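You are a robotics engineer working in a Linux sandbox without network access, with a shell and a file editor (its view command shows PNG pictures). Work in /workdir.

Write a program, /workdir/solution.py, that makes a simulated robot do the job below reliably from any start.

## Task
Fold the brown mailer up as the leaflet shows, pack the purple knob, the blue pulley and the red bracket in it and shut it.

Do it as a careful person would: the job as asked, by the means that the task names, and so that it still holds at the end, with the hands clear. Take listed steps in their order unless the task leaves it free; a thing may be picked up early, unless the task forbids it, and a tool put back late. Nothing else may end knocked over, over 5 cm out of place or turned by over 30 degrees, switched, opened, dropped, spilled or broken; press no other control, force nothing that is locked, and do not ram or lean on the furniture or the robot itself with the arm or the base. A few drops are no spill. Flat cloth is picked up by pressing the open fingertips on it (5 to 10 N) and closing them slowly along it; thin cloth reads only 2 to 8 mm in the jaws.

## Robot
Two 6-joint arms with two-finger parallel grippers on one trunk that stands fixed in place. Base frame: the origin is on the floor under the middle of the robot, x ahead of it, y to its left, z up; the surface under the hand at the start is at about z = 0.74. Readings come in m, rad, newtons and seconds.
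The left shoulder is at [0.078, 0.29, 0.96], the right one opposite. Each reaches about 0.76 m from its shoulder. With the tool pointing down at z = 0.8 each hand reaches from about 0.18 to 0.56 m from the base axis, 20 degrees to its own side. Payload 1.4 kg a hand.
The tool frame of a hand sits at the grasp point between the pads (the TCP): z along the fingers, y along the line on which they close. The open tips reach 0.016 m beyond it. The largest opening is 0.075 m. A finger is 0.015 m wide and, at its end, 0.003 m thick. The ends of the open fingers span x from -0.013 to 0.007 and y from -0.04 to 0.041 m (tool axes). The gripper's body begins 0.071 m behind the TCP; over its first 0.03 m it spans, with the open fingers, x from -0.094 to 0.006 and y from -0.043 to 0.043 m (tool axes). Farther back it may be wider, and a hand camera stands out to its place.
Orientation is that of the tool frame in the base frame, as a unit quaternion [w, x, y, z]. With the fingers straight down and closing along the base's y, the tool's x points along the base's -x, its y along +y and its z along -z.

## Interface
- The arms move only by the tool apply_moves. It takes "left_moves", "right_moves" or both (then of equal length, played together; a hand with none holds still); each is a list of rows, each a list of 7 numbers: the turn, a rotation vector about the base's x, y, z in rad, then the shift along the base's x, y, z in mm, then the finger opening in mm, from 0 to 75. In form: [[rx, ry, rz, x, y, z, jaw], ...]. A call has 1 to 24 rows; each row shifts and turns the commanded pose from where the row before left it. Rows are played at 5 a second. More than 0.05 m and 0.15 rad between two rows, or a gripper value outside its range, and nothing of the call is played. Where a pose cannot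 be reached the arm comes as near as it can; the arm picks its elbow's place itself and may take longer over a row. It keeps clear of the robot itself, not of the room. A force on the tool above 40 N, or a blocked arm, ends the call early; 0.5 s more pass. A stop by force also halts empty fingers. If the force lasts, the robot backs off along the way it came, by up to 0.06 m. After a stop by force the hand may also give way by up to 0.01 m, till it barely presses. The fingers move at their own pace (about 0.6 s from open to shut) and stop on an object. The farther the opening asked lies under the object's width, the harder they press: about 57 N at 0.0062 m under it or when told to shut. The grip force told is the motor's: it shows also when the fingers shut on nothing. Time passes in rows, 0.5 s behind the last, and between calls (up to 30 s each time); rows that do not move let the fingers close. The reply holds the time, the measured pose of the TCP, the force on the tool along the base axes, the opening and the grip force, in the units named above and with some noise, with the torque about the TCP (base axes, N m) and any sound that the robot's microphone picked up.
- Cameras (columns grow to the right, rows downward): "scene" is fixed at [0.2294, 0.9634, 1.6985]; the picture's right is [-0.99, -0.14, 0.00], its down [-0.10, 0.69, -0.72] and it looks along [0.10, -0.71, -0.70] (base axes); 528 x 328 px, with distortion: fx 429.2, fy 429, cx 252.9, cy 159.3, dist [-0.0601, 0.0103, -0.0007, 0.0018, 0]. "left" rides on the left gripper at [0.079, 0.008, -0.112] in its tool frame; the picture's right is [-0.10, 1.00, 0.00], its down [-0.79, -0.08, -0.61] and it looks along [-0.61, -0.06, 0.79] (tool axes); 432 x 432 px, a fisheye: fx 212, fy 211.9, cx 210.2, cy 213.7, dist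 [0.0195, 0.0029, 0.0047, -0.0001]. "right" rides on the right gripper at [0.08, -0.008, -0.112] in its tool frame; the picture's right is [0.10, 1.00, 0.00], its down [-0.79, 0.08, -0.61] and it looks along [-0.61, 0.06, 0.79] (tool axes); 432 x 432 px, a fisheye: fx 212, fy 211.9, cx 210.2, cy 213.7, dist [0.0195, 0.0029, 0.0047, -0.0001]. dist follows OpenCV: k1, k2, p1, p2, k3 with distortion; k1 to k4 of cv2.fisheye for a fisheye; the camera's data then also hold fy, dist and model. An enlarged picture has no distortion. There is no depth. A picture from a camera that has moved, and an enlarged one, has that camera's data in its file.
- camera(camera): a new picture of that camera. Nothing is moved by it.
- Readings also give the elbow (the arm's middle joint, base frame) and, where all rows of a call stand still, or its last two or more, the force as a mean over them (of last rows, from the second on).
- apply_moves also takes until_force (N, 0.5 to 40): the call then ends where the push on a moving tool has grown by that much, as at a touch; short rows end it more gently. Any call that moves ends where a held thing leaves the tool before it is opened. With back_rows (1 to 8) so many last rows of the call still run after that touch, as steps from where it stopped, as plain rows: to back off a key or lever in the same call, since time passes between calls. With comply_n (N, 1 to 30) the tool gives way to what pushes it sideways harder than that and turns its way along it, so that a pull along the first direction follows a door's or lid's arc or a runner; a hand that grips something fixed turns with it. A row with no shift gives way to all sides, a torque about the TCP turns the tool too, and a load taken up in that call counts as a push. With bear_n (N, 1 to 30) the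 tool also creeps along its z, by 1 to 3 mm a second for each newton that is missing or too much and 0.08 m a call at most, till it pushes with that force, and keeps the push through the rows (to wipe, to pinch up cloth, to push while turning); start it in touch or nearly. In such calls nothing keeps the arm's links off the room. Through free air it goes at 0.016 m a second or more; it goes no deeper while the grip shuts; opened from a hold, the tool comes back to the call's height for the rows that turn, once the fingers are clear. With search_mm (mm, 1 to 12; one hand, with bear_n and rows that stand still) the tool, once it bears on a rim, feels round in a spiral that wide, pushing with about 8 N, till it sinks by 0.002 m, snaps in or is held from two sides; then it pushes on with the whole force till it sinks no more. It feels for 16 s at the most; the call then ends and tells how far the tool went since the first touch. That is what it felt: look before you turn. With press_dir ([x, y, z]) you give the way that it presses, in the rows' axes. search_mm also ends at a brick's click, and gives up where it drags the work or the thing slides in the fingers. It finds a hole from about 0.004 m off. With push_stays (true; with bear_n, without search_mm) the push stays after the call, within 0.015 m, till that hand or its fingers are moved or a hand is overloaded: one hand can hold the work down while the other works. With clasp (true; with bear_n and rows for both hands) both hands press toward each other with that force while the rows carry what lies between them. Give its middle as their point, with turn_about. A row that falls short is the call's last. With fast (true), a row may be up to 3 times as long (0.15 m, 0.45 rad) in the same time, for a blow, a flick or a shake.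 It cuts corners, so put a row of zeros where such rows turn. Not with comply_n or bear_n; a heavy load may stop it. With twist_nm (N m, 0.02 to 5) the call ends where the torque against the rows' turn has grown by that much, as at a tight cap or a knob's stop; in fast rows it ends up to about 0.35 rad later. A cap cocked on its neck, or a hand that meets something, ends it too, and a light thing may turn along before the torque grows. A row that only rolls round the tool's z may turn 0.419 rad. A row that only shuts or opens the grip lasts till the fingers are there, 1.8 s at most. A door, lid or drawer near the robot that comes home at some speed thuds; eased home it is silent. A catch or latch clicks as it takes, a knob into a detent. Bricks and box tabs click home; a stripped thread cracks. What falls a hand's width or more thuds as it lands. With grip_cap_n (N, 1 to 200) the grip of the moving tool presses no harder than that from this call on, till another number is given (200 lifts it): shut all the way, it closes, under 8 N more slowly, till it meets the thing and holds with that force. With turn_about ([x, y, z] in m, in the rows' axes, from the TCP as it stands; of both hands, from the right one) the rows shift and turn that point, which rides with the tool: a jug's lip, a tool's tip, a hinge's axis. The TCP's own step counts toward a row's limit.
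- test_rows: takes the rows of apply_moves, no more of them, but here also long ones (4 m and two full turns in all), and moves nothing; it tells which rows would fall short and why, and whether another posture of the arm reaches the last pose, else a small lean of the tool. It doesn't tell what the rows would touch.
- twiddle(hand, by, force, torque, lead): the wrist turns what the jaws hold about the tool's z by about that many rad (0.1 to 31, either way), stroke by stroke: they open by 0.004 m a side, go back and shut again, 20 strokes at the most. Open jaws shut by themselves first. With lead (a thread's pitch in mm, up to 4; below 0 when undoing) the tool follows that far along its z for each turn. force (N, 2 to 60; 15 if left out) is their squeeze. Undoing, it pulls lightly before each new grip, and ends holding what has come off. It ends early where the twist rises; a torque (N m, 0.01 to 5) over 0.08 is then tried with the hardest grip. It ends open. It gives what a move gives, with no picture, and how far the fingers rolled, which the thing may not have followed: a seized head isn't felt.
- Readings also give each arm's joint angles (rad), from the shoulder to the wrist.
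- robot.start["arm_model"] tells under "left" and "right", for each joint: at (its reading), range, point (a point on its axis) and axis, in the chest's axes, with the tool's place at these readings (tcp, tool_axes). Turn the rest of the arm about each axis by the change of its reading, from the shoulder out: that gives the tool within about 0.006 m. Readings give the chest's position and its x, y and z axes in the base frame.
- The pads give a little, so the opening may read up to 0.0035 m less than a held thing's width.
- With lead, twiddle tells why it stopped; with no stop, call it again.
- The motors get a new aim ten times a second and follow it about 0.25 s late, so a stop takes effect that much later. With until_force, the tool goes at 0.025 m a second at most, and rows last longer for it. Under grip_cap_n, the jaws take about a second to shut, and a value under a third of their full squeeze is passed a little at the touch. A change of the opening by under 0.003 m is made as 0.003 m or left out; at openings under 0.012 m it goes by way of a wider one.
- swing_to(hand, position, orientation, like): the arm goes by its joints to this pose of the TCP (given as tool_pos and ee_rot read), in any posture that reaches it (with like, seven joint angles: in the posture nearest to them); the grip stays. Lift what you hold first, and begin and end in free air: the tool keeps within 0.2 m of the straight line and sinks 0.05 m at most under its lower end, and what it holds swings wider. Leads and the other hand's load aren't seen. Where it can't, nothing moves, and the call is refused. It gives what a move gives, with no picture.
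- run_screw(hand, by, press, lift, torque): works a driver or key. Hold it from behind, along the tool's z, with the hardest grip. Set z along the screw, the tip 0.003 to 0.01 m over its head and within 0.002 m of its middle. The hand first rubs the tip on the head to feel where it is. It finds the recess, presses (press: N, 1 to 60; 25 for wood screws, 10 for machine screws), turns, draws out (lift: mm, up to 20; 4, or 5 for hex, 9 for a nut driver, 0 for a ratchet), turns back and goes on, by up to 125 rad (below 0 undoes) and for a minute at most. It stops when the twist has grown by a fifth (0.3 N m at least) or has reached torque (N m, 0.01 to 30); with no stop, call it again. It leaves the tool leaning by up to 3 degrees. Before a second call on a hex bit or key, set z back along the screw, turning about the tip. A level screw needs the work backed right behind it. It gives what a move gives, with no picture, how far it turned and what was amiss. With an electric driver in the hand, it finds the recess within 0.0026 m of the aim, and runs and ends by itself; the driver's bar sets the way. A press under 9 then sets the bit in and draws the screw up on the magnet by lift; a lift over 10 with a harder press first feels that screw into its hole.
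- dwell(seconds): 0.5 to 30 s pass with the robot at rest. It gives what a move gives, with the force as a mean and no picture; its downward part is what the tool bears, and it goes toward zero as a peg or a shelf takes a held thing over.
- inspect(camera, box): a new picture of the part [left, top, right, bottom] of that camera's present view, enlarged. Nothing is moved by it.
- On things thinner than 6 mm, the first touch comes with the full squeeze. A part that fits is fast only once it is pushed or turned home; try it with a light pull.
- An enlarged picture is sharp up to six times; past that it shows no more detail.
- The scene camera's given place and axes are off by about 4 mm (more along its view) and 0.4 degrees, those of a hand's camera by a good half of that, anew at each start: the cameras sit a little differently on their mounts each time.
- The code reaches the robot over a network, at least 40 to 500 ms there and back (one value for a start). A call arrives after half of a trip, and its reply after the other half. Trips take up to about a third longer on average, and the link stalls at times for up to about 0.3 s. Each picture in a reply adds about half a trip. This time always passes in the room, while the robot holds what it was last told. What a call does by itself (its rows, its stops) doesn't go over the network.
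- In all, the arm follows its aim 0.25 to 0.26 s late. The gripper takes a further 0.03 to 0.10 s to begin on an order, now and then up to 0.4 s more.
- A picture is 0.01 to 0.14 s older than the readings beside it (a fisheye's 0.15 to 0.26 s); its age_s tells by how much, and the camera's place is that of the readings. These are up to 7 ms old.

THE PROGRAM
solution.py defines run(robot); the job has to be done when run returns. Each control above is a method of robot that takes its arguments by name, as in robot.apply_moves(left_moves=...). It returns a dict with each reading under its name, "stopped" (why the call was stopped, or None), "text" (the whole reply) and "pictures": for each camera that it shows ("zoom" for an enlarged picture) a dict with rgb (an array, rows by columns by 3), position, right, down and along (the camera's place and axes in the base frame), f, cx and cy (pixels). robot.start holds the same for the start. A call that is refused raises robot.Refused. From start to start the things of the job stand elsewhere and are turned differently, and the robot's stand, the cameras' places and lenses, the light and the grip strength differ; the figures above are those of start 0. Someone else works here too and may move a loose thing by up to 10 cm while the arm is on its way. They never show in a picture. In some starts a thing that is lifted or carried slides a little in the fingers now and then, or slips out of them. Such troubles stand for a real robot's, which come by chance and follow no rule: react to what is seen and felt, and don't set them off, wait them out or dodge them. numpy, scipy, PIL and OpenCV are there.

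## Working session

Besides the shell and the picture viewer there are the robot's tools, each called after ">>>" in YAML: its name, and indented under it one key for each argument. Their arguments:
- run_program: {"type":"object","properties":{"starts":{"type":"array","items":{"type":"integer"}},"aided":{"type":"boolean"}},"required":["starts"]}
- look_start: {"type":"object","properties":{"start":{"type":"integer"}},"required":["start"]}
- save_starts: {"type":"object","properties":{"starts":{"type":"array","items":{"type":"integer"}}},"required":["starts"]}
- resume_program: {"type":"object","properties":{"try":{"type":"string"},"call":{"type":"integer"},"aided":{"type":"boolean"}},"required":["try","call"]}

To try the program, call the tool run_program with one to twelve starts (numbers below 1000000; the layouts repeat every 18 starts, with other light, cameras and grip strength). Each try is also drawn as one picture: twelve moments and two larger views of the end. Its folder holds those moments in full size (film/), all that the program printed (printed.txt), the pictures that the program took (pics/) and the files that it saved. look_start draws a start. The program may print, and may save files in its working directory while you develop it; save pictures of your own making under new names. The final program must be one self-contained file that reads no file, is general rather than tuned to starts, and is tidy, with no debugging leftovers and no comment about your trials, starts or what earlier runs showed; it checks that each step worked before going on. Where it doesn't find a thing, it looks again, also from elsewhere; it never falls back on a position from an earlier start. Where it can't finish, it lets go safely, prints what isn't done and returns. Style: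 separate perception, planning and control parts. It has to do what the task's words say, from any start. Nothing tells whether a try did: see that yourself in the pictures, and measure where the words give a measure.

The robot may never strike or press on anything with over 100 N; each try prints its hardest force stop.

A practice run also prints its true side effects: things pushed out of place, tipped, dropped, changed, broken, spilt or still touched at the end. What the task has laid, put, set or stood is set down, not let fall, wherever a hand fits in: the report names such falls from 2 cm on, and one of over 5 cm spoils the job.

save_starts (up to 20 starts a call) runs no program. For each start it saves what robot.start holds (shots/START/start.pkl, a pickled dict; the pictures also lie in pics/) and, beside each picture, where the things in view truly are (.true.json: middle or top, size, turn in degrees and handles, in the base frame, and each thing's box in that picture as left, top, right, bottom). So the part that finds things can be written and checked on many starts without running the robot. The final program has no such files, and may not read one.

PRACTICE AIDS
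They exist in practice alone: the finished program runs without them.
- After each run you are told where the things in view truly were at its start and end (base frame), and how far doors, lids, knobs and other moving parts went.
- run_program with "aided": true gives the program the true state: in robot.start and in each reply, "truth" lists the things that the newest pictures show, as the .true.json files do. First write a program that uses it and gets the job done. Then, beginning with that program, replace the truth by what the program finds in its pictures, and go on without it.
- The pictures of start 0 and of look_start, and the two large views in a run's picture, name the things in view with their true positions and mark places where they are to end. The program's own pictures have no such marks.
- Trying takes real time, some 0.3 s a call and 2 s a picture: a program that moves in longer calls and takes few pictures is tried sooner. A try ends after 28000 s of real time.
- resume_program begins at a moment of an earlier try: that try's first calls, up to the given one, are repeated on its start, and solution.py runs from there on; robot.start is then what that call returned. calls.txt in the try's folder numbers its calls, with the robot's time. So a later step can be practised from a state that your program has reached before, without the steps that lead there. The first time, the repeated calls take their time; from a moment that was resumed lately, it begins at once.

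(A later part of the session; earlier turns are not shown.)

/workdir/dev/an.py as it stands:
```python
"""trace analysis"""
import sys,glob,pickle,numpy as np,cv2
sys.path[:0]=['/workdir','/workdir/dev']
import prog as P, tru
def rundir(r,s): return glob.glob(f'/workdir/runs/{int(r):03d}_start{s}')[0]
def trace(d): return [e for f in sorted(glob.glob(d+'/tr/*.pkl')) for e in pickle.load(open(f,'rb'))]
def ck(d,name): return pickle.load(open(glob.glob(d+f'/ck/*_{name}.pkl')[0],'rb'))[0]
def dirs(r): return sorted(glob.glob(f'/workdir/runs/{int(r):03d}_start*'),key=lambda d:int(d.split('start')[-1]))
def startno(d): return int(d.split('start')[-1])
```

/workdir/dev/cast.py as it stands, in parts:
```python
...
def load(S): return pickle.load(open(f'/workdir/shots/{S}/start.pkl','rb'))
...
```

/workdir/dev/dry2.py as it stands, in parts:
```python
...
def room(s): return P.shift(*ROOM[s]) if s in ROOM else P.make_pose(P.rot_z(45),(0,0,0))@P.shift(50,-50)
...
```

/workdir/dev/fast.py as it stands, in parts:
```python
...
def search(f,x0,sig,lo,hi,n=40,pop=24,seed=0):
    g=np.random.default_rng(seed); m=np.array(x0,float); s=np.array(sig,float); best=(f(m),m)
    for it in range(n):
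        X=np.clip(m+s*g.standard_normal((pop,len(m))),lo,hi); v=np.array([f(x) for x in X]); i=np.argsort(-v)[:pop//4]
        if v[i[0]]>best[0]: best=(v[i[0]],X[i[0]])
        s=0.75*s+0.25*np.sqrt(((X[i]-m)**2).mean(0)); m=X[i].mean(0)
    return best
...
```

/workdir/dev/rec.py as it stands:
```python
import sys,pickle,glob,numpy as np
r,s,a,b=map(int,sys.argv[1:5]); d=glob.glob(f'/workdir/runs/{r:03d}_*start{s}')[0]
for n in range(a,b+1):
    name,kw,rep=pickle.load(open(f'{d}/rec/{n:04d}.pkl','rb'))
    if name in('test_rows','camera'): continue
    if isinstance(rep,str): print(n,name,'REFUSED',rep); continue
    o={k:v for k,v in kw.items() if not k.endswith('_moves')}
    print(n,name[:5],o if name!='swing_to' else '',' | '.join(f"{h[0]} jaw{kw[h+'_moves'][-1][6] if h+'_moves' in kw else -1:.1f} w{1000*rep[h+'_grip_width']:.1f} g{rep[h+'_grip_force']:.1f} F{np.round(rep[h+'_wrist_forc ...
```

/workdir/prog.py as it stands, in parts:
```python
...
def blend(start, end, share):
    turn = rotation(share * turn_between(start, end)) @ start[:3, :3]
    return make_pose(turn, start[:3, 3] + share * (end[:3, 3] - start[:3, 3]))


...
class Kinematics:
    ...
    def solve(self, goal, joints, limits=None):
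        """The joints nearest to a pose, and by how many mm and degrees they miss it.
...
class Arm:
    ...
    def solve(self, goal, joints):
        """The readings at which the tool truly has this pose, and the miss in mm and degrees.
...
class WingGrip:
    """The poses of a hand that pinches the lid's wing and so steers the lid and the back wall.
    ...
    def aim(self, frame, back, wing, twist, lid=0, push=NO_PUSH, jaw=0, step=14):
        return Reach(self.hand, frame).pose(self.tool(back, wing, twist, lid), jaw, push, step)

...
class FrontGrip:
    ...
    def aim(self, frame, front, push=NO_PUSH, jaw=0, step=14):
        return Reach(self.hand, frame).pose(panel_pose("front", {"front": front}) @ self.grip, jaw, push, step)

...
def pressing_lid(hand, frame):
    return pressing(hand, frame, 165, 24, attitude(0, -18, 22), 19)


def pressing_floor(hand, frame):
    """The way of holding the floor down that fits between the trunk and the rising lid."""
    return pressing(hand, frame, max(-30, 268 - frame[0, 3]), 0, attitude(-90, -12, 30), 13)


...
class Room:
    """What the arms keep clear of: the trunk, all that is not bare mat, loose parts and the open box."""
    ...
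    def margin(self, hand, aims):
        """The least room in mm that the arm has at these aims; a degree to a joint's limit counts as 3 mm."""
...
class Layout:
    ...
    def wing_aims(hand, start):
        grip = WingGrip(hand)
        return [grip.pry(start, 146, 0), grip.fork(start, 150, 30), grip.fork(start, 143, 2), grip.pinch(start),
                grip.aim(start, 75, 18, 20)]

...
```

```bash
cd /workdir && python3 - <<'E'
import pickle,glob
d=glob.glob('/workdir/runs/081_*start400620')[0]
for n in (108,109):
    name,kw,rep=pickle.load(open(f'{d}/rec/{n:04d}.pkl','rb'))
    print(n,name,rep['text']); print(rep.keys())
E
grep -l "fell short\|fall short" runs/07[3-9]*/calls.txt runs/08*/calls.txt 2>/dev/null | head; python3 - <<'E'
import pickle,glob,re,collections
for d in sorted(glob.glob('/workdir/runs/07[36]_*')+glob.glob('/workdir/runs/081_*')):
    out=[]
    for f in sorted(glob.glob(d+'/tr/*.pkl')):
        pass
    for f in sorted(glob.glob(d+'/rec/*.pkl')):
        import os
        if os.path.getsize(f)>200000: continue
        name,kw,rep=pickle.load(open(f,'rb'))
        if isinstance(rep,str): out.append((f[-8:-4],name,'REFUSED',rep[:100])); continue
        if name=='test_rows' and 'fall short' in rep['text']: out.append((f[-8:-4],'T',re.search(r'\((.*)\)',rep['text']).group(1)[:110]))
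        elif name!='test_rows' and 'short' in rep['text']: out.append((f[-8:-4],name,rep['text'][-200:]))
    print(d[14:],len(out))
    for o in out[:7]: print('    ',o)
E
```

```text
108 test_rows every row is in reach
dict_keys(['stopped', 'text', 'every row is in reach'])
109 apply_moves t: 165.3
left_tool_pos: [0.3046, 0.1198, 1.0022]
left_ee_rot: [0.395, 0.448, 0.777, -0.198]
left_wrist_force: [0.6, -1.1, 0.7]
left_moment: [0.07, 0.05, 0.0]
left_grip_width: 0.0298
left_grip_force: 0.0
left_joint angles: [0.469, -0.471, 0.0, 2.313, 0.456, 1.168, -0.393]
left_elbow: [-0.0289, 0.3451, 1.195]
right_tool_pos: [0.5064, -0.1197, 0.891]
right_ee_rot: [0.299, -0.269, 0.666, 0.628]
right_wrist_force: [-0.5, -0.5, 3.4]
right_moment: [-0.03, 0.07, -0.03]
right_grip_width: 0.0442
right_grip_force: 0.0
right_joint angles: [0.03, 0.857, 0.0, 1.749, -0.698, 0.096, 0.408]
right_elbow: [0.2791, -0.2941, 1.1331]
right hand out of reach, approached as far as the arm can: row 10 (row 10: the arm can't take that pose from this posture; short by 0.013 m and 0.07 rad)
left joints allow a turn about the tool's z of: [1.745, -2.618]
right joints allow a turn about the tool's z of: [1.745, -2.618]
chest position: [-0.0, 0.0001, 0.9599]
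chest axes: [[1.0, 0.0, 0.0], [0.0, 1.0, 0.0], [0.0, 0.0, 1.0]]
dict_keys(['stopped', 'text', 't', 'left_tool_pos', 'left_ee_rot', 'left_wrist_force', 'left_moment', 'left_grip_width', 'left_grip_force', 'left_joint angles', 'left_elbow', 'right_tool_pos', 'right_ee_rot', 'right_wrist_force', 'right_moment', 'right_grip_width', 'right_grip_force', 'right_joint angles', 'right_elbow', 'right hand out of reach, approached as far as the arm can', "left joints allow a turn about the tool's z of", "right joints allow a turn about the tool's z of", 'chest position', 'chest axes'])
073_start139456 1
     ('0114', 'apply_moves', " [0.0, -0.524]\nright joints allow a turn about the tool's z of: [1.047, -2.967]\nchest position: [-0.0001, -0.0001, 0.9598]\nchest axes: [[1.0, 0.0, 0.0002], [0.0, 1.0, 0.0001], [-0.0002, -0.0001, 1.0]]")
073_start158851 0
073_start248038 0
073_start301257 0
073_start448177 0
073_start530601 20
     ('0129', 'T', "row 1: the arm would meet the robot's body; short by 0.007 m and 0.052 rad; no clear posture reaches the last ")
     ('0130', 'T', "row 1: the arm would meet the robot's body; short by 0.004 m and 0.052 rad; no clear posture reaches the last ")
     ('0131', 'T', "row 1: the arm would meet the robot's body; short by 0.008 m and 0.052 rad; no clear posture reaches the last ")
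     ('0132', 'T', "row 1: the arm would meet the robot's body; short by 0.01 m and 0.052 rad; no clear posture reaches the last p")
     ('0133', 'T', "row 1: the arm would meet the robot's body; short by 0.013 m and 0.07 rad; no clear posture reaches the last p")
     ('0172', 'T', "row 1: the arm would meet the robot's body; short by 0.007 m and 0.052 rad; no clear posture reaches the last ")
     ('0173', 'T', "row 1: the arm would meet the robot's body; short by 0.004 m and 0.052 rad; no clear posture reaches the last ")
073_start557447 0
073_start584798 0
073_start671817 0
073_start74798 0
073_start768998 0
073_start898035 7
     ('0143', 'T', "row 1: the arm would meet the robot's body; short by 0.007 m and 0.052 rad; no clear posture reaches the last ")
     ('0144', 'T', "row 1: the arm would meet the robot's body; short by 0.004 m and 0.052 rad; no clear posture reaches the last ")
     ('0145', 'T', "row 1: the arm would meet the robot's body; short by 0.006 m and 0.052 rad; no clear posture reaches the last ")
     ('0146', 'T', "row 1: the arm would meet the robot's body; short by 0.009 m and 0.052 rad; no clear posture reaches the last ")
     ('0147', 'T', "row 1: the arm would meet the robot's body; short by 0.01 m and 0.052 rad; no clear posture reaches the last p")
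     ('0186', 'T', "row 1: the arm would meet the robot's body; short by 0.005 m and 0.035 rad; no clear posture reaches the last ")
     ('0188', 'apply_moves', "w a turn about the tool's z of: [3.142, 0.0]\nchest position: [-0.0001, -0.0003, 0.96]\nchest axes: [[1.0, 0.0, 0.0003], [0.0, 1.0, 0.0003], [-0.0003, -0.0003, 1.0]]\nstops so far: 1, the hardest at 40 N")
076_start237782 0
076_start281749 0
076_start334011 0
076_start352130 0
076_start357327 0
076_start438927 0
076_start461440 1
     ('0099', 'T', "row 2: the arm would meet the robot's body; short by 0.012 m and 0.052 rad; no clear posture reaches the last ")
076_start495030 5
     ('0092', 'T', "row 2: the arm can't take that pose from this posture; short by 0.01 m and 0.105 rad; another posture of the a")
     ('0093', 'T', "row 2: the arm can't take that pose from this posture; short by 0.009 m and 0.087 rad; another posture of the ")
     ('0094', 'T', "row 2: the arm can't take that pose from this posture; short by 0.009 m and 0.087 rad; another posture of the ")
     ('0095', 'T', "row 2: the arm can't take that pose from this posture; short by 0.009 m and 0.087 rad; another posture of the ")
     ('0096', 'T', "row 2: the arm can't take that pose from this posture; short by 0.009 m and 0.087 rad; another posture of the ")
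076_start518722 0
076_start548295 0
076_start64049 0
076_start889613 0
081_start177401 0
081_start189854 0
081_start22273 0
081_start400620 32
     ('0092', 'T', "row 2: the arm can't take that pose from this posture; short by 0.008 m and 0.087 rad; another posture of the ")
     ('0093', 'T', "row 2: the arm can't take that pose from this posture; short by 0.008 m and 0.087 rad; another posture of the ")
     ('0094', 'T', "row 2: the arm can't take that pose from this posture; short by 0.008 m and 0.087 rad; another posture of the ")
     ('0095', 'T', "row 2: the arm can't take that pose from this posture; short by 0.008 m and 0.087 rad; another posture of the ")
     ('0096', 'T', "row 2: the arm can't take that pose from this posture; short by 0.008 m and 0.087 rad; another posture of the ")
     ('0107', 'T', "row 10: the arm can't take that pose from this posture; short by 0.02 m and 0.122 rad; another posture of the ")
     ('0109', 'apply_moves', "the tool's z of: [1.745, -2.618]\nright joints allow a turn about the tool's z of: [1.745, -2.618]\nchest position: [-0.0, 0.0001, 0.9599]\nchest axes: [[1.0, 0.0, 0.0], [0.0, 1.0, 0.0], [0.0, 0.0, 1.0]]")
081_start455041 0
081_start533036 0
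081_start536523 0
081_start566752 0
081_start598641 1
     ('0115', 'T', "row 16: the arm would meet the robot's body; short by 0.004 m and 0.017 rad; no clear posture reaches the last")
081_start628812 0
081_start660019 0
081_start986244 0
```

```bash
cd /workdir && cat > dev/t12b.py <<'E'
import sys,pickle,glob,numpy as np
sys.path[:0]=['/workdir','/workdir/dev']
import prog as P
np.set_printoptions(precision=1,suppress=True,linewidth=200)
d=glob.glob(f'/workdir/runs/081_*start400620')[0]
ck=sorted(glob.glob(d+'/ck/*'))
job,_=pickle.load(open(ck[1],'rb'))
b=job.bench; L=job.layout; room=P.Room(b.mat)
for hand,helper in (b.hands,b.hands[::-1]):
    print(hand.name,[round(room.margin(hand,[a]),1) for a in L.wing_aims(hand,L.start)],[round(room.margin(helper,[a]),1) for a in P.pressing_lid(helper,L.start)[:1]+P.pressing_floor(helper,L.start)[:2]])
hand=L.leader; g=P.WingGrip(hand)
for wing in (20,30,40):
  for tw in range(-45,20,10):
    s=f'{wing} {tw}: '
    for sh in (0,0.25,0.5,1):
        a=g.aim(P.blend(L.start,L.first,sh),55,wing,tw)
        j,m,l=hand.arm.solve(a.pose,np.radians([20,20,90,40,90,0]))
        s+=f'{np.degrees(j[2:]).round()} m{room.margin(hand,[a]):.0f} | '
    print(s)
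E
python3 dev/t12b.py; ls runs/081_start400620
```

```text
left [np.float64(25.0), np.float64(-45.0), np.float64(-55.0), np.float64(-25.0), np.float64(-0.5)] [np.float64(87.7), np.float64(78.2), np.float64(75.8)]
right [np.float64(-41.3), np.float64(-6.1), np.float64(-4.1), np.float64(12.4), np.float64(-12.4)] [np.float64(114.8), np.float64(78.2), np.float64(75.8)]
20 -45: [ 93. -83.  18.  53.] m-67 | [100. -83.  23.  49.] m-69 | [108. -84.  29.  44.] m-73 | [125. -84.  44.  37.] m-90 | 
20 -35: [ 87. -83.  12.  54.] m-42 | [ 96. -83.  18.  49.] m-41 | [105. -83.  24.  44.] m-44 | [122. -84.  39.  37.] m-59 | 
20 -25: [ 80. -83.   7.  57.] m-19 | [ 90. -83.  13.  51.] m-16 | [100. -83.  19.  45.] m-16 | [120. -84.  35.  36.] m-28 | 
20 -15: [ 81. -83.   7.  56.] m-21 | [ 85. -75.   6.  47.] m3 | [ 96. -75.  14.  41.] m26 | [117. -84.  31.  37.] m3 | 
20 -5: [ 33.  69.   6. -55.] m-18 | [ 57.  41.   6. -39.] m3 | [ 88. -16.  11.  -2.] m17 | [114. -56.  26.  21.] m63 | 
20 5: [ 33.  70.  15. -55.] m-35 | [ 33.  71.  14. -54.] m-9 | [ 64.  38.  15. -36.] m30 | [104. -21.  25.   2.] m59 | 
20 15: [ 33.  71.  23. -56.] m-52 | [ 33.  72.  23. -53.] m-27 | [ 35.  72.  22. -50.] m5 | [ 90.  12.  27. -16.] m66 | 
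30 -45: [101. -83.  23.  45.] m-55 | [108. -84.  29.  41.] m-59 | [116. -84.  36.  37.] m-65 | [131. -84.  55.  33.] m-83 | 
30 -35: [ 96. -83.  18.  45.] m-27 | [105. -83.  25.  41.] m-29 | [113. -84.  32.  37.] m-34 | [129. -84.  50.  32.] m-51 | 
30 -25: [ 91. -83.  13.  48.] m-0 | [100. -83.  20.  42.] m-0 | [110. -84.  28.  37.] m-4 | [127. -84.  46.  31.] m-19 | 
30 -15: [ 88. -32.   8.   8.] m9 | [ 98. -51.  15.  20.] m30 | [107. -61.  23.  24.] m55 | [126. -77.  42.  29.] m23 | 
30 -5: [ 61.  39.  12. -39.] m20 | [ 85.   0.  16. -14.] m32 | [ 99. -24.  22.   2.] m50 | [121. -52.  38.  18.] m89 | 
30 5: [ 33.  71.  20. -53.] m-3 | [ 64.  39.  21. -36.] m47 | [ 84.  12.  24. -18.] m58 | [112. -24.  37.   5.] m95 | 
30 15: [ 33.  72.  28. -52.] m-21 | [ 39.  68.  28. -47.] m17 | [ 66.  41.  30. -32.] m74 | [99.  3. 38. -6.] m85 | 
40 -45: [109. -84.  29.  36.] m-47 | [115. -84.  37.  33.] m-52 | [122. -84.  45.  31.] m-59 | [136. -84.  68.  28.] m-76 | 
40 -35: [106. -83.  25.  37.] m-16 | [113. -84.  33.  33.] m-20 | [121. -84.  42.  30.] m-27 | [135. -84.  63.  27.] m-43 | 
40 -25: [104. -74.  21.  31.] m33 | [111. -78.  29.  30.] m21 | [119. -83.  38.  30.] m6 | [133. -84.  59.  27.] m-11 | 
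40 -15: [ 99. -34.  18.   5.] m40 | [107. -47.  26.  13.] m63 | [116. -57.  35.  17.] m80 | [131. -72.  55.  24.] m40 | 
40 -5: [ 85.   7.  21. -19.] m48 | [ 97. -13.  27.  -6.] m65 | [108. -28.  34.   4.] m86 | [126. -49.  51.  16.] m98 | 
40 5: [ 67.  37.  27. -35.] m65 | [ 83.  17.  30. -21.] m75 | [96. -0. 35. -9.] m91 | [117. -25.  49.   8.] m115 | 
40 15: [ 45.  62.  34. -44.] m37 | [ 66.  42.  36. -31.] m92 | [ 81.  25.  39. -20.] m99 | [105.  -2.  50.   1.] m105 | 
calls.txt
ck
film
film.png
pics
printed.txt
rec
solution.py
tr
```

View /workdir/runs/081_start400620/film.png

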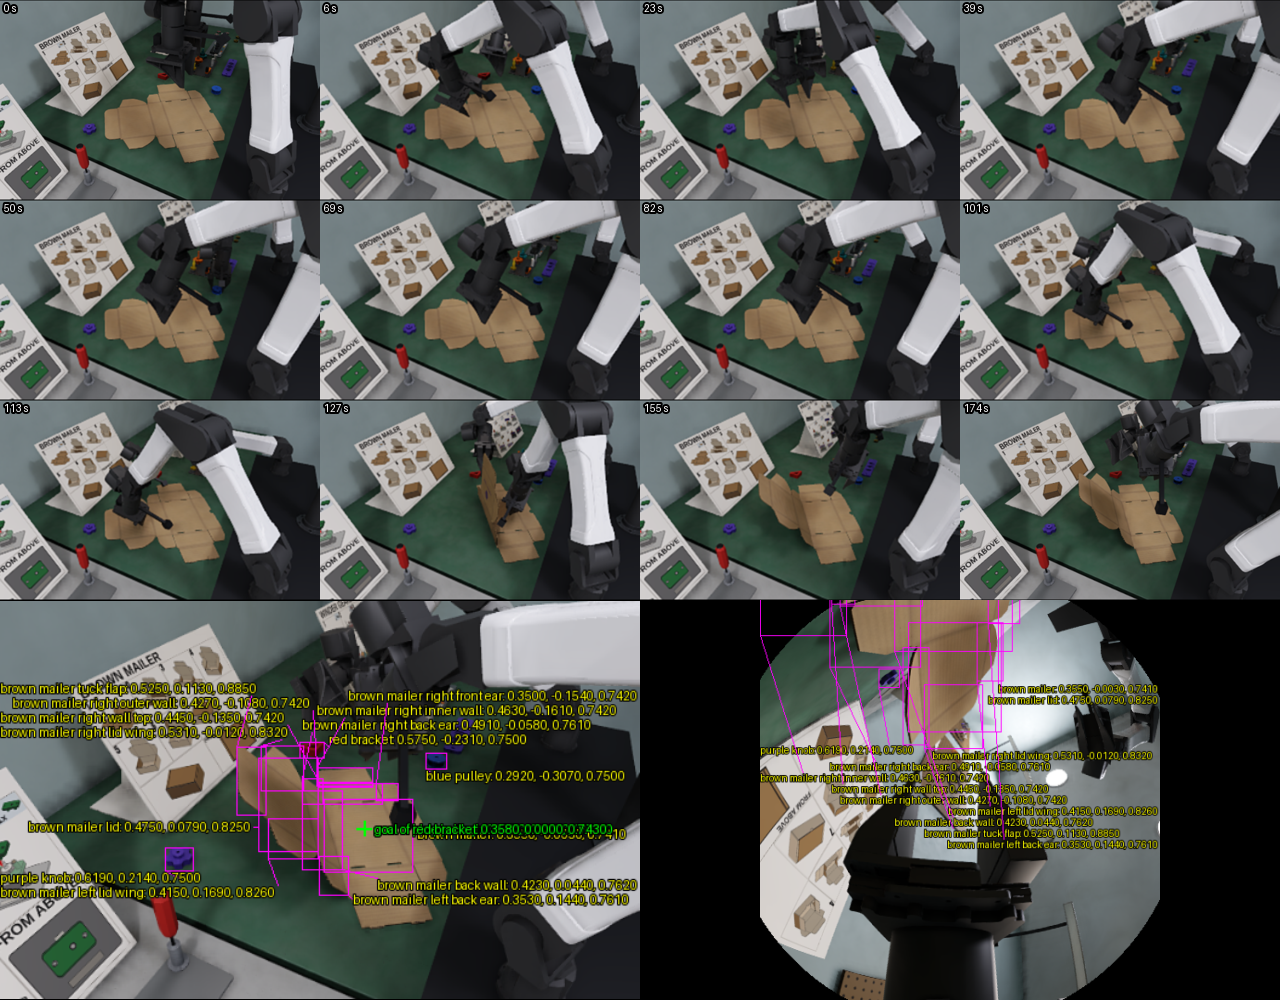

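```bash
cd /workdir && cat > dev/j5.py <<'E'
import sys,glob,collections,numpy as np
sys.path[:0]=['/workdir','/workdir/dev']
import an
rows=collections.defaultdict(list)
for r in sys.argv[1:]:
  for d in sorted(glob.glob(f'/workdir/runs/{int(r):03d}_*')):
    s=int(d.split('start')[1])
    for e in an.trace(d):
        if e['kind']=='move':
            for n,h in e['hands'].items():
                j=np.degrees(h['joints'][4])
                if j<20 or j>160: rows[(e['tag'].split(':')[0],)].append((round(j),s%18,n[0]))
for k,v in rows.items(): print(k,len(v),sorted(set(v))[:14])
E
python3 dev/j5.py 73 76 81; python3 dev/pt.py 81 986244 100 200 | cut -c1-200
```

```text
('bring_to_place',) 13 [(7, 12, 'r'), (8, 12, 'r'), (10, 12, 'r'), (12, 12, 'r'), (16, 12, 'r'), (17, 12, 'r'), (18, 7, 'l'), (19, 8, 'r')]
('pinch_raised_wing',) 5 [(5, 12, 'r'), (12, 12, 'r'), (20, 2, 'r')]
('withdraw',) 7 [(5, 12, 'r'), (6, 12, 'r'), (7, 12, 'r')]
('crease_back',) 1 [(17, 12, 'r')]
100 114s bring_to_place:1659 |L e-3,6,-2 r1 w0.0 |R e0,-1,2 r0 w2.0
102 118s bring_to_place:1664 |R e6,-3,0 r2 w2.0
105 130s bring_to_place:1666 |R e1,-3,-2 r1 w2.0
107 132s bring_to_place:1667 |L e1,1,2 r0 w0.0 |R e0,-3,-2 r1 w2.0
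109 135s bring_to_place:1671 |L e-1,1,-2 r1 w0.0 |R e-1,0,-1 r1 w2.0
110 135s LOOK bring_to_place:1673 fit 142 0.95
112 139s crease_back:1686 |L e-4,5,-3 r1 w0.0 |R e-2,0,-1 r1 w2.0
114 142s crease_back:1687 |R e2,0,-3 r0 w2.0
116 145s crease_back:1688 |L e0,0,-1 r0 w0.0 |R e-1,-2,-5 r1 w2.0
118 147s crease_back:1692 |L e-1,-1,0 r0 w0.0 |R e-3,0,-3 r1 w2.0
120 150s crease_back:1700 |L e-3,0,-1 r1 w0.0 |R e-5,0,-4 r1 w2.0
122 152s crease_back:1702 |L e-3,2,-4 r1 w0.0 |R e-3,0,-2 r1 w2.0
124 154s crease_back:1702 |L e-3,4,-4 r1 w0.0 |R e-2,-1,-1 r1 w2.0
126 157s crease_back:1702 |L e-4,4,-4 r1 w0.0 |R e0,-1,2 r3 w2.0
128 159s crease_back:1702 |L e-5,5,-4 r2 w0.0 |R e1,-1,5 r6 w2.0
130 160s crease_back:1705 |R e3,-2,2 r1 w2.0
133 173s crease_back:1707 |L e-1,2,0 r0 w0.0 |R e-5,0,-5 r1 w2.0
135 175s crease_back:1710 |L e-2,1,-1 r0 w0.0 |R e0,-2,-3 r1 w2.0
137 178s crease_back:1712 |L e0,1,0 r0 w0.0 |R e0,-2,-3 r1 w2.0
138 178s LOOK crease_back:1712 fit 137 0.96
   # 138 STEP folding the back wall True
138 178s folding the back wall
140 182s fold_front:1722 |L e0,1,-2 r1 w45.9 |R e1,-1,-6 r1 w2.0
141 182s LOOK fold_front:1726 fit 95 0.80
143 185s fork_front:1756 |L e-2,-2,-3 r3 w45.9 |R e1,-1,-6 r1 w2.0
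144 185s LOOK fork_front:1757 fit 71 0.75
146 188s fork_front:1760 |L e1,0,-1 r0 w45.9 |R e1,-1,-6 r1 w2.0
148 190s fork_front:1761 |L e0,0,9 r2 w2.7 |R e4,-2,-6 r1 w2.0
   # 150 apply_moves stop stopped in row 18 (left hand): the force on the tool passed its limit at 40 N (the readings are from after the stop); the commanded pose is now the measured one heard None 
150 195s fold_front:1736 |L e0,0,0 r0 w2.7 |R e0,0,0 r0 w2.0
   # 150 SETBACK Setback('stopped in row 18 (left hand): the force on the tool passed its limit at 40 N (the readings are from after the stop); the commanded pose is now the measured one')
   # 152 apply_moves stop stopped in row 6 (left hand): the force on the tool passed its limit at 48 N (the readings are from after the stop); the commanded pose is now the measured one heard None 
152 197s withdraw:1469 |L e0,0,0 r0 w2.7 |R e0,0,0 r0 w2.0
154 202s pinch_raised_wing:1652 |R e3,2,-3 r2 w0.0
   # 154 SETBACK Setback('the right hand missed the wing: it closed to 0.0 mm')
156 204s withdraw:1469 |L e1,0,-3 r0 w29.6 |R e3,1,-2 r2 w29.9
158 208s come_forward:1477 |R e2,2,-3 r2 w29.9
160 211s take_stock:1486 |L e0,0,-4 r0 w29.6 |R e4,2,-4 r2 w29.9
164 213s LOOK take_stock:1486 fit 272 0.93
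166 221s pinch_raised_wing:1652 |R e-1,0,-1 r0 w2.0
168 224s fold_front:1722 |L e1,1,-2 r1 w45.6 |R e0,-2,-6 r1 w2.0
169 224s LOOK fold_front:1726 fit 137 0.88
171 228s fork_front:1756 |L e-1,1,-4 r1 w45.6 |R e2,0,-6 r1 w2.0
172 228s LOOK fork_front:1757 fit 131 0.82
174 230s fork_front:1760 |L e1,1,-1 r1 w45.9 |R e1,0,-6 r1 w2.0
176 232s fork_front:1761 |L e-3,1,-10 r1 w2.4 |R e5,0,-4 r1 w2.0
178 237s fold_front:1736 |L e10,-10,16 r3 w2.4 |R e7,4,11 r4 w2.0
180 240s fold_front:1738 |L e9,-10,9 r3 w3.1 |R e6,-4,-1 r2 w2.7
182 242s fold_front:1740 |L e10,-10,9 r3 w2.4 |R e0,-1,0 r0 w30.6
   # 182 STEP folding the front wall True
182 242s folding the front wall
184 244s hold_mailer:1945 |L e10,-10,9 r3 w2.4 |R e-2,-2,-2 r1 w30.6
185 244s LOOK hold_mailer:1945 fit 128 0.92
187 247s hold_mailer:1955 |L e-1,-1,0 r0 w2.4
189 251s fold_ear:1814 |L e-1,-1,0 r0 w2.4 |R e-2,-1,-2 r0 w0.0
191 255s fold_ear:1816 |L e0,-1,0 r0 w2.4 |R e-4,-1,-2 r1 w0.0
194 259s fold_ear:1823 |L e0,-1,0 r0 w2.4 |R e1,1,1 r0 w0.0
196 263s fold_ear:1814 |L e0,-1,0 r0 w2.4 |R e1,1,1 r0 w0.0
198 268s fold_ear:1816 |L e0,-1,0 r0 w2.4 |R e5,0,4 r1 w0.0
```

```bash
cd /workdir && cat dev/tags.py dev/lk.py; python3 dev/tags.py 'fold_front:1736|fork_front:1761|LOOK fork_front|LOOK fold_front' 81 76 | cut -c1-200 | head -120
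```

```text
"""lines of the trace that match a pattern, for all starts of runs: tags.py PATTERN RUN... (env K=creases, N=max lines per start)"""
import sys,glob,io,re,os,contextlib; sys.path.insert(0,'/workdir/dev')
import pt
from multiprocessing import Pool
def one(d):
    f=io.StringIO()
    with contextlib.redirect_stdout(f): pt.show(d,only=os.environ.get('K','').split(','))
    s=int(d.split('start')[1]); L=[l for l in f.getvalue().splitlines() if re.search(sys.argv[1],l)][:int(os.environ.get('N',99))]
    return '\n'.join(f"{d.split('/')[-1][:3]}:{s}(L{s%18}) {l[:int(os.environ.get('W',170))]}" for l in L)
for o in Pool(2).map(one,[d for r in sys.argv[2:] for d in sorted(glob.glob(f'/workdir/runs/{int(r):03d}_*'))]):
    if o: print(o)
"""overlay of looks: lk.py RUN:START:CALL ... (yellow = belief, magenta = truth put in the belief's frame)"""
import sys; sys.path.insert(0,'/workdir/dev')
import an,tru,pt,numpy as np; P=an.P
import glob,pickle,functools
@functools.lru_cache(None)
def gains(d,n):
    job=pickle.load(open(sorted(glob.glob(d+"/ck/*.pkl"))[0],"rb"))[0]; return getattr(job.bench.hands[n=="right"],"gains",1.0)
def looks(d):
    raws=[]
    for e,m,tb in pt.truths(d):
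        if e['kind']=='raw': raws.append(e)
        elif e['kind']=='look':
            pics=[P.Picture(r["data"],e["hands"][n]["camera"],gains(d,n)) for n,r in zip(e['eyes'],raws[-len(e['eyes']):])]
            yield e,pics,tb
if __name__=='__main__':
    ims=[]
    for a in sys.argv[1:]:
        r,s,c=map(int,a.split(':'))
        for e,pics,tb in looks(an.rundir(r,s)):
            if e['call']==c:
                bel=P.Box(*e['box'])
                for p in pics: ims.append(tru.overlay(P,p,[bel],2,a)[400:864,150:750])
    tru.sheet(ims,min(len(ims),3))
081:177401(L11) 141 230s LOOK fold_front:1726 fit 136 0.82
081:177401(L11) 144 235s LOOK fork_front:1757 fit 105 0.74
081:177401(L11) 148 242s fork_front:1761 |L e4,4,-6 r2 w2.2 |R e-1,-1,8 r2 w2.6
081:177401(L11) 150 247s fold_front:1736 |L e2,0,-1 r1 w2.2 |R e9,1,7 r3 w2.6
081:189854(L8) 144 202s LOOK fold_front:1726 fit 93 0.78
081:189854(L8) 147 207s LOOK fork_front:1757 fit 58 0.67
081:189854(L8) 151 212s fork_front:1761 |L e0,0,10 r2 w2.7 |R e4,-2,-5 r1 w2.3
081:189854(L8) 153 217s fold_front:1736 |L e7,-2,6 r2 w2.7 |R e3,-2,-2 r2 w2.3
081:22273(L7) 144 188s LOOK fold_front:1726 fit 120 0.75
081:22273(L7) 147 192s LOOK fork_front:1757 fit 118 0.79
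081:22273(L7) 151 198s fork_front:1761 |L e2,3,-6 r2 w2.1 |R e1,1,10 r6 w2.5
081:22273(L7) 153 202s fold_front:1736 |L e3,-4,3 r1 w2.1 |R e10,-2,3 r3 w2.5
081:455041(L1) 143 176s LOOK fold_front:1726 fit 96 0.76
081:455041(L1) 146 180s LOOK fork_front:1757 fit 86 0.70
081:455041(L1) 150 185s fork_front:1761 |L e0,0,9 r2 w2.2 |R e4,-1,-5 r2 w2.0
081:455041(L1) 152 189s fold_front:1736 |L e5,0,2 r3 w2.3 |R e3,1,1 r1 w2.0
081:533036(L2) 141 214s LOOK fold_front:1726 fit 109 0.77
081:533036(L2) 144 218s LOOK fork_front:1757 fit 92 0.68
081:533036(L2) 148 224s fork_front:1761 |L e0,0,9 r2 w2.6 |R e5,-1,-5 r1 w2.0
081:533036(L2) 150 229s fold_front:1736 |L e7,-1,7 r2 w2.6 |R e3,2,1 r1 w2.0
081:536523(L15) 161 239s LOOK fold_front:1726 fit 77 0.93
081:536523(L15) 164 243s LOOK fork_front:1757 fit 76 0.94
081:536523(L15) 168 248s fork_front:1761 |L e-1,-2,9 r4 w2.6 |R e3,-2,-6 r2 w2.2
081:536523(L15) 170 253s fold_front:1736 |L e8,-1,2 r4 w2.6 |R e1,2,2 r1 w2.2
081:566752(L4) 126 189s LOOK fold_front:1726 fit 105 0.79
081:566752(L4) 129 194s LOOK fork_front:1757 fit 87 0.76
081:566752(L4) 133 200s fork_front:1761 |L e1,1,8 r2 w2.3 |R e5,-1,-6 r1 w2.0
081:566752(L4) 135 205s fold_front:1736 |L e4,0,0 r3 w2.3 |R e0,-1,-1 r1 w2.0
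081:598641(L15) 146 197s LOOK fold_front:1726 fit 173 0.96
081:598641(L15) 149 200s LOOK fork_front:1757 fit 164 0.94
081:598641(L15) 153 205s fork_front:1761 |L e-1,-1,8 r6 w2.2 |R e3,-3,-6 r2 w2.0
081:598641(L15) 155 210s fold_front:1736 |L e11,1,1 r4 w2.2 |R e1,4,8 r2 w2.0
081:628812(L0) 144 219s LOOK fold_front:1726 fit 126 0.82
081:628812(L0) 147 223s LOOK fork_front:1757 fit 110 0.81
081:628812(L0) 151 229s fork_front:1761 |L e6,0,-5 r1 w2.0 |R e-1,-2,8 r1 w2.6
081:628812(L0) 153 234s fold_front:1736 |L e5,0,0 r2 w2.0 |R e9,2,6 r2 w2.6
081:660019(L13) 123 166s LOOK fold_front:1726 fit 115 0.77
081:660019(L13) 126 169s LOOK fork_front:1757 fit 102 0.71
081:660019(L13) 130 174s fork_front:1761 |L e3,3,-8 r2 w2.2 |R e2,2,11 r9 w2.6
081:660019(L13) 132 178s fold_front:1736 |L e2,-4,7 r2 w2.2 |R e11,-1,2 r4 w2.6
081:986244(L6) 141 182s LOOK fold_front:1726 fit 95 0.80
081:986244(L6) 144 185s LOOK fork_front:1757 fit 71 0.75
081:986244(L6) 148 190s fork_front:1761 |L e0,0,9 r2 w2.7 |R e4,-2,-6 r1 w2.0
081:986244(L6) 150 195s fold_front:1736 |L e0,0,0 r0 w2.7 |R e0,0,0 r0 w2.0
081:986244(L6) 169 224s LOOK fold_front:1726 fit 137 0.88
081:986244(L6) 172 228s LOOK fork_front:1757 fit 131 0.82
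081:986244(L6) 176 232s fork_front:1761 |L e-3,1,-10 r1 w2.4 |R e5,0,-4 r1 w2.0
081:986244(L6) 178 237s fold_front:1736 |L e10,-10,16 r3 w2.4 |R e7,4,11 r4 w2.0
076:237782(L2) 141 207s LOOK fold_front:1726 T(431,-47,-36) d[29,-12,3,1,0,-4] wR-9/0 fit 103 0.80
076:237782(L2) 144 211s LOOK fork_front:1757 T(431,-47,-36) d[28,-10,4,0,-1,-3] wR-9/-1 fit 81 0.72
076:237782(L2) 148 217s fork_front:1761 T(439,-49,-37) d[26,-10,17,1,6,-4] F6/14 B93/84 |L e0,0,10 r1 w2.3 |R e2,-2,-7 r1 w2.0
076:237782(L2) 150 222s fold_front:1736 T(418,-32,-4) d[23,-22,1,0,0,-4] F87 B85 wR2 be-14/-17 |L e4,1,1 r2 w2.3 |R e1,1,1 r1 w2.0
076:281749(L13) 143 204s LOOK fold_front:1726 T(410,-88,32) d[-2,5,-2,0,-1,1] w-7/10 beR-25/-18 fit 119 0.76
076:281749(L13) 146 208s LOOK fork_front:1757 T(410,-88,32) d[-1,3,-4,0,0,0] w-7/10 beR-25/-17 fit 112 0.81
076:281749(L13) 150 213s fork_front:1761 T(418,-86,34) d[2,2,0,0,5,1] F7/14 B92/84 |L e4,3,-7 r1 w2.2 |R e0,0,5 r2 w2.5
076:281749(L13) 152 217s fold_front:1736 T(398,-101,3) d[3,-1,0,0,0,3] F87 B84 w1/10 beR-14 |L e2,1,0 r2 w2.2 |R e8,-3,4 r3 w2.6
076:334011(L3) 149 180s LOOK fold_front:1726 T(419,18,-34) d[15,-11,-1,-1,-2,-2] wR-9/7 fit 84 0.76
076:334011(L3) 152 183s LOOK fork_front:1757 T(419,18,-34) d[8,-11,1,0,-1,0] wR-9/6 fit 79 0.78
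076:334011(L3) 156 188s fork_front:1761 T(427,16,-36) d[8,-10,8,0,5,-2] F6/14 B92/84 |L e1,0,8 r1 w2.5 |R e1,-2,-5 r1 w2.1
076:334011(L3) 158 192s fold_front:1736 T(401,26,-2) d[6,-14,0,0,0,-2] F87 B85 wR2/6 |L e6,-2,1 r2 w2.5 |R e0,-2,0 r2 w2.1
076:352130(L14) 151 225s LOOK fold_front:1726 T(405,62,-31) d[-6,0,-2,0,-1,0] L-1/-6 beR-15/-21 fit 90 0.77
076:352130(L14) 154 230s LOOK fork_front:1757 T(405,61,-31) d[-9,2,-1,0,-1,0] fit 75 0.74
076:352130(L14) 158 235s fork_front:1761 T(413,60,-33) d[-7,3,2,0,5,-2] F7/14 B91/84 |L e1,0,8 r1 w2.3 |R e3,-2,-8 r1 w2.0
076:352130(L14) 160 240s fold_front:1736 T(397,72,-2) d[2,7,0,0,0,-2] F87 B85 wR2/-5 be-15/-20 |L e7,1,0 r3 w2.3 |R e1,-1,1 r2 w2.0
076:357327(L9) 126 211s LOOK fold_front:1726 T(416,-18,35) d[3,2,-2,0,-1,0] w-12/0 beR-20/-14 fit 131 0.85
076:357327(L9) 129 216s LOOK fork_front:1757 T(416,-18,35) d[-1,1,-2,0,-1,-1] w-12/-0 beR-20/-15 fit 99 0.80
076:357327(L9) 133 223s fork_front:1761 T(425,-16,37) d[1,0,3,0,5,1] F8/14 B92/84 |L e3,2,-6 r1 w2.0 |R e0,1,7 r1 w2.5
076:357327(L9) 135 228s fold_front:1736 T(399,-29,2) d[4,1,1,0,0,2] F88 B85 w1 beR-12 |L e1,2,1 r1 w2.0 |R e6,1,1 r3 w2.5
076:438927(L15) 166 261s LOOK fold_front:1726 T(411,41,-36) d[15,-2,1,0,-2,0] be-15/-22 fit 138 0.99
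076:438927(L15) 169 265s LOOK fork_front:1757 T(411,41,-36) d[12,-2,3,0,-1,1] be-15/-22 fit 131 0.96
076:438927(L15) 173 271s fork_front:1761 T(418,38,-37) d[12,-1,10,-1,4,-1] F7/14 B91/84 |L e0,-1,8 r1 w2.5 |R e4,-1,-6 r1 w2.0
076:438927(L15) 175 276s fold_front:1736 T(394,48,-6) d[15,-6,0,0,0,-1] F88 B82 wR3/-1 |L e5,0,2 r2 w2.5 |R e4,-4,-5 r2 w2.0
076:461440(L10) 142 185s LOOK fold_front:1726 T(418,118,-41) d[2,9,-6,-2,1,-9] L-1/-7 wR-17/-1 fit 93 0.62
076:461440(L10) 145 188s LOOK fork_front:1757 T(418,117,-41) d[-8,0,-2,0,-1,-1] wR-17/-1 fit 114 0.72
076:461440(L10) 149 193s fork_front:1761 T(426,112,-42) d[-5,-3,3,-2,11,-4] F-5/14 B99/84 |L e2,-3,14 r15 w2.7 |R e2,-3,-10 r3 w2.1
076:461440(L10) 151 198s fold_front:1736 T(404,135,-2) d[9,10,6,-3,0,-2] F85/90 B88/84 wR-1 be-17/-22 |L e16,-1,8 r5 w2.7 |R e4,8,12 r4 w2.1
076:495030(L12) 154 232s LOOK fold_front:1726 T(411,6,-35) d[-7,10,-2,-1,-1,-3] wR-11/-2 beR-15/-21 fit 108 0.79
076:495030(L12) 157 236s LOOK fork_front:1757 T(411,6,-35) d[-12,8,-1,0,-1,0] wR-11/-2 fit 86 0.75
076:495030(L12) 161 242s fork_front:1761 T(420,5,-36) d[-11,8,2,0,5,-1] F6/14 B92/84 |L e0,1,9 r2 w2.3 |R e3,-1,-6 r1 w2.1
076:495030(L12) 163 247s fold_front:1736 T(396,18,-2) d[1,13,1,0,0,-2] F87 B85 wR1/-2 |L e6,-1,1 r3 w2.5 |R e2,0,1 r1 w2.1
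076:518722(L16) 144 200s LOOK fold_front:1726 T(413,13,35) d[0,4,0,0,-1,2] w-11/3 fit 108 0.74
076:518722(L16) 147 204s LOOK fork_front:1757 T(413,14,35) d[0,5,2,0,0,-1] w-11/3 fit 99 0.82
076:518722(L16) 151 209s fork_front:1761 T(421,15,37) d[1,4,6,0,5,1] F7/14 B93/84 |L e1,1,-6 r1 w2.0 |R e0,-1,8 r2 w2.4
076:518722(L16) 153 214s fold_front:1736 T(394,5,1) d[-1,5,1,0,0,1] F88 B85 w2 |L e0,1,0 r1 w2.0 |R e4,0,0 r2 w2.4
076:548295(L15) 168 245s LOOK fold_front:1726 T(417,51,-36) d[17,1,3,0,-2,0] wR-5/7 be-14/-21 fit 125 0.96
076:548295(L15) 171 248s LOOK fork_front:1757 T(416,51,-36) d[13,1,3,-1,-1,0] wR-5/6 be-14/-21 fit 130 0.98
076:548295(L15) 175 254s fork_front:1761 T(424,48,-37) d[13,2,10,-1,4,-1] F8/14 B91/84 |L e1,-1,6 r1 w2.6 |R e3,-1,-6 r1 w2.0
076:548295(L15) 177 258s fold_front:1736 T(398,55,-5) d[19,-3,2,-1,0,0] F88 B84 wR4 |L e6,0,2 r2 w2.6 |R e3,-5,-4 r3 w2.0
076:64049(L5) 144 188s LOOK fold_front:1726 T(411,-40,-31) d[0,-4,0,0,-1,0] wR-5/3 fit 117 0.81
076:64049(L5) 147 192s LOOK fork_front:1757 T(411,-40,-31) d[0,-2,0,0,-1,0] wR-5/2 fit 104 0.81
076:64049(L5) 151 197s fork_front:1761 T(419,-42,-32) d[1,-2,7,0,6,-2] F5/14 B92/84 |L e-1,0,10 r2 w2.4 |R e3,-2,-6 r2 w2.0
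076:64049(L5) 153 201s fold_front:1736 T(397,-30,-2) d[2,0,0,0,0,-2] F87 B85 wR2 be-13 |L e3,0,1 r2 w2.5 |R e-1,-1,-2 r2 w2.0
076:889613(L17) 123 216s LOOK fold_front:1726 T(420,-104,41) d[8,6,-3,1,-1,3] w-12/5 fit 146 0.83
076:889613(L17) 126 221s LOOK fork_front:1757 T(421,-103,41) d[4,8,-3,0,0,0] w-12/5 fit 134 0.77
076:889613(L17) 130 228s fork_front:1761 T(426,-98,42) d[5,11,5,2,12,2] F-4/14 B98/84 |L e3,1,-7 r2 w2.0 |R e0,2,11 r11 w2.6
076:889613(L17) 132 233s fold_front:1736 T(406,-118,7) d[12,6,4,2,0,2] F86/90 B86 w0/5 feR-3 |L e3,-6,10 r2 w2.0 |R e12,-2,4 r4 w2.6
```

```bash
cd /workdir && python3 dev/rec.py 81 986244 140 182 | cut -c1-260; python3 - <<'E'
import pickle,glob,numpy as np
d=glob.glob('/workdir/runs/081_*start986244')[0]
np.set_printoptions(precision=1,suppress=True,linewidth=200)
for n in (148,150,152,154,176,178,180):
    name,kw,rep=pickle.load(open(f'{d}/rec/{n:04d}.pkl','rb'))
    print(n,len(kw['left_moves']),np.array(rep['left_tool_pos'])*1000,np.degrees(rep['left_joint angles']),np.array(rep['left_elbow'])*1000,np.array(rep['right_tool_pos'])*1000,np.degrees(rep['right_joint angles']))
E
cat runs/081_start986244/printed.txt | tail -20; ls runs/081_start986244/film runs/081_start986244/pics | head -80; python3 dev/lk.py 81:986244:141 81:986244:144 81:986244:169 81:986244:172 && echo ok
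```

```text
140 apply {} l jaw46.0 w45.9 g0.2 F[ 0  0 -1] | r jaw0.0 w2.0 g54.9 F[4 0 0]  
143 apply {} l jaw46.0 w45.9 g0.0 F[ 0 -1  3] | r jaw0.0 w2.0 g55.0 F[4 0 0]  
146 apply {} l jaw46.0 w45.9 g0.0 F[-3  1  0] | r jaw0.0 w2.0 g54.5 F[2 0 0]  
148 apply {} l jaw0.0 w2.7 g55.3 F[0 0 1] | r jaw0.0 w2.0 g55.0 F[2 0 0]  
150 apply {} l jaw0.0 w2.7 g55.2 F[-1  0  2] | r jaw0.0 w2.0 g54.7 F[-1  0  0] stopped in row 18 (left hand): the force on the tool passed its limit at 40 N (the readings are from after the stop); the commanded pose is now the measured one 
152 apply {} l jaw30.0 w2.7 g55.1 F[-1  1  2] | r jaw30.0 w2.0 g55.7 F[ 3 -2  3] stopped in row 6 (left hand): the force on the tool passed its limit at 48 N (the readings are from after the stop); the commanded pose is now the measured one 
154 apply {} l jaw0.0 w2.7 g54.9 F[-2  1  3] | r jaw0.0 w0.0 g41.9 F[-2 -1  0]  
156 apply {} l jaw30.0 w29.6 g0.1 F[-1  0 -2] | r jaw30.0 w29.9 g0.1 F[ 1  1 -1]  
158 apply {} l jaw30.0 w29.6 g0.1 F[ 0 -1 -1] | r jaw30.0 w29.9 g0.0 F[-3 -4 -3]  
160 apply {} l jaw30.0 w29.6 g0.0 F[ 2  0 -1] | r jaw30.0 w29.9 g0.0 F[-3 -2  0]  
161 swing  l jaw-1.0 w29.6 g0.1 F[-1  0 -2] | r jaw-1.0 w29.9 g0.0 F[-2 -1 -1]  
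162 swing  l jaw-1.0 w29.6 g0.0 F[ 1  0 -1] | r jaw-1.0 w29.9 g0.2 F[0 1 0]  
166 apply {} l jaw30.0 w29.6 g0.0 F[ 1  0 -1] | r jaw0.0 w2.0 g54.6 F[ 0  0 -1]  
168 apply {} l jaw46.0 w45.6 g0.0 F[ 1 -1 -1] | r jaw0.0 w2.0 g54.9 F[1 0 0]  
171 apply {} l jaw46.0 w45.6 g0.0 F[0 2 2] | r jaw0.0 w2.0 g55.1 F[2 0 0]  
174 apply {} l jaw46.0 w45.9 g0.0 F[0 1 2] | r jaw0.0 w2.0 g55.0 F[ 2  0 -1]  
176 apply {} l jaw0.0 w2.4 g55.4 F[-1  0  0] | r jaw0.0 w2.0 g55.0 F[ 3 -1 -1]  
178 apply {} l jaw0.0 w2.4 g55.0 F[-1 -1 14] | r jaw0.0 w2.0 g54.4 F[ 0 -4  2]  
180 apply {'grip_cap_n': 8} l jaw0.0 w3.1 g9.8 F[-2  0 11] | r jaw0.0 w2.7 g9.9 F[-3  0  2]  
182 apply {'grip_cap_n': 200} l jaw0.0 w2.4 g55.0 F[-3 -1 13] | r jaw30.0 w30.6 g0.1 F[-7  0  0]  
148 8 [386.9 183.2 922.6] [   4.7  -10.1    0.   145.8    5.8   44.4 -107.7] [  33.9  301.8 1220.2] [448.2 -97.4 967.3] [ 11.4  19.    0.   99.2  28.1  37.6 -22.3]
150 18 [336.4 153.1 792.2] [ 25.   20.    0.  126.6  25.   71.1 -64.9] [ 159.9  253.  1208. ] [464.6 -49.1 869.1] [ 18.6  32.    0.  101.9  14.4  38.3 -53.4]
152 17 [336.7 153.  791.7] [ 24.9  20.1   0.  126.6  24.8  71.  -64.8] [ 159.9  253.  1208. ] [470.3 -48.6 867. ] [ 17.4  33.4   0.  103.    9.2  34.5 -51.7]
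154 20 [337.5 152.4 792.1] [ 25.   20.    0.  126.6  24.6  71.  -64.9] [ 159.9  253.  1208. ] [452.2 -86.4 965.7] [ 12.9  11.8   0.  117.4  -3.8  43.   -1.2]
176 7 [351.6 164.3 872.2] [  8.5  -6.1   0.  159.2 -16.9  43.2 -89.6] [  51.9  300.9 1222.9] [453.4 -91.6 970.2] [ 12.1  19.4   0.   98.4  26.8  38.  -21. ]
178 18 [338.4 142.8 802. ] [ 25.1  18.5   0.  126.3  24.5  68.7 -62. ] [ 153.9  256.  1210. ] [467.2 -36.9 881.4] [ 19.   31.8   0.  102.3  10.2  34.8 -52.8]
180 11 [337.4 142.6 794.5] [ 25.1  19.4   0.  127.4  22.3  68.5 -62.4] [ 156.9  254.  1209. ] [474.3 -44.1 864. ] [ 17.6  43.7   0.   81.2  42.3  31.9 -77.5]
While folding the front wall: stopped in row 18 (left hand): the force on the tool passed its limit at 40 N (the readings are from after the stop); the commanded pose is now the measured one
While recovering: stopped in row 6 (left hand): the force on the tool passed its limit at 48 N (the readings are from after the stop); the commanded pose is now the measured one
While folding the front wall: the right hand missed the wing: it closed to 0.0 mm
t 778.6 calls 525 cpu 30
runs/081_start986244/film:
00_0s.png
01_25s.png
02_62s.png
03_85s.png
04_135s.png
05_179s.png
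06_251s.png
07_320s.png
08_449s.png
09_559s.png
10_735s.png
11_779s.png

runs/081_start986244/pics:
000_left.json
000_left.png
000_right.json
000_right.png
000_scene.json
000_scene.png
001_scene.json
001_scene.png
002_left.json
002_left.png
007_left.json
007_left.png
008_right.json
008_right.png
012_left.json
012_left.png
013_right.json
013_right.png
016_left.json
016_left.png
017_right.json
017_right.png
021_left.json
021_left.png
022_right.json
022_right.png
025_left.json
025_left.png
026_right.json
026_right.png
030_left.json
030_left.png
031_right.json
031_right.png
038_left.json
038_left.png
055_left.json
055_left.png
059_right.json
059_right.png
076_right.json
076_right.png
081_right.json
081_right.png
097_right.json
097_right.png
101_left.json
101_left.png
102_right.json
102_right.png
129_left.json
129_left.png
160_left.json
160_left.png
164_left.json
164_left.png
167_left.json
167_left.png
189_left.json
189_left.png
190_right.json
190_right.png
196_left.json
196_left.png
199_left.json
ok
```

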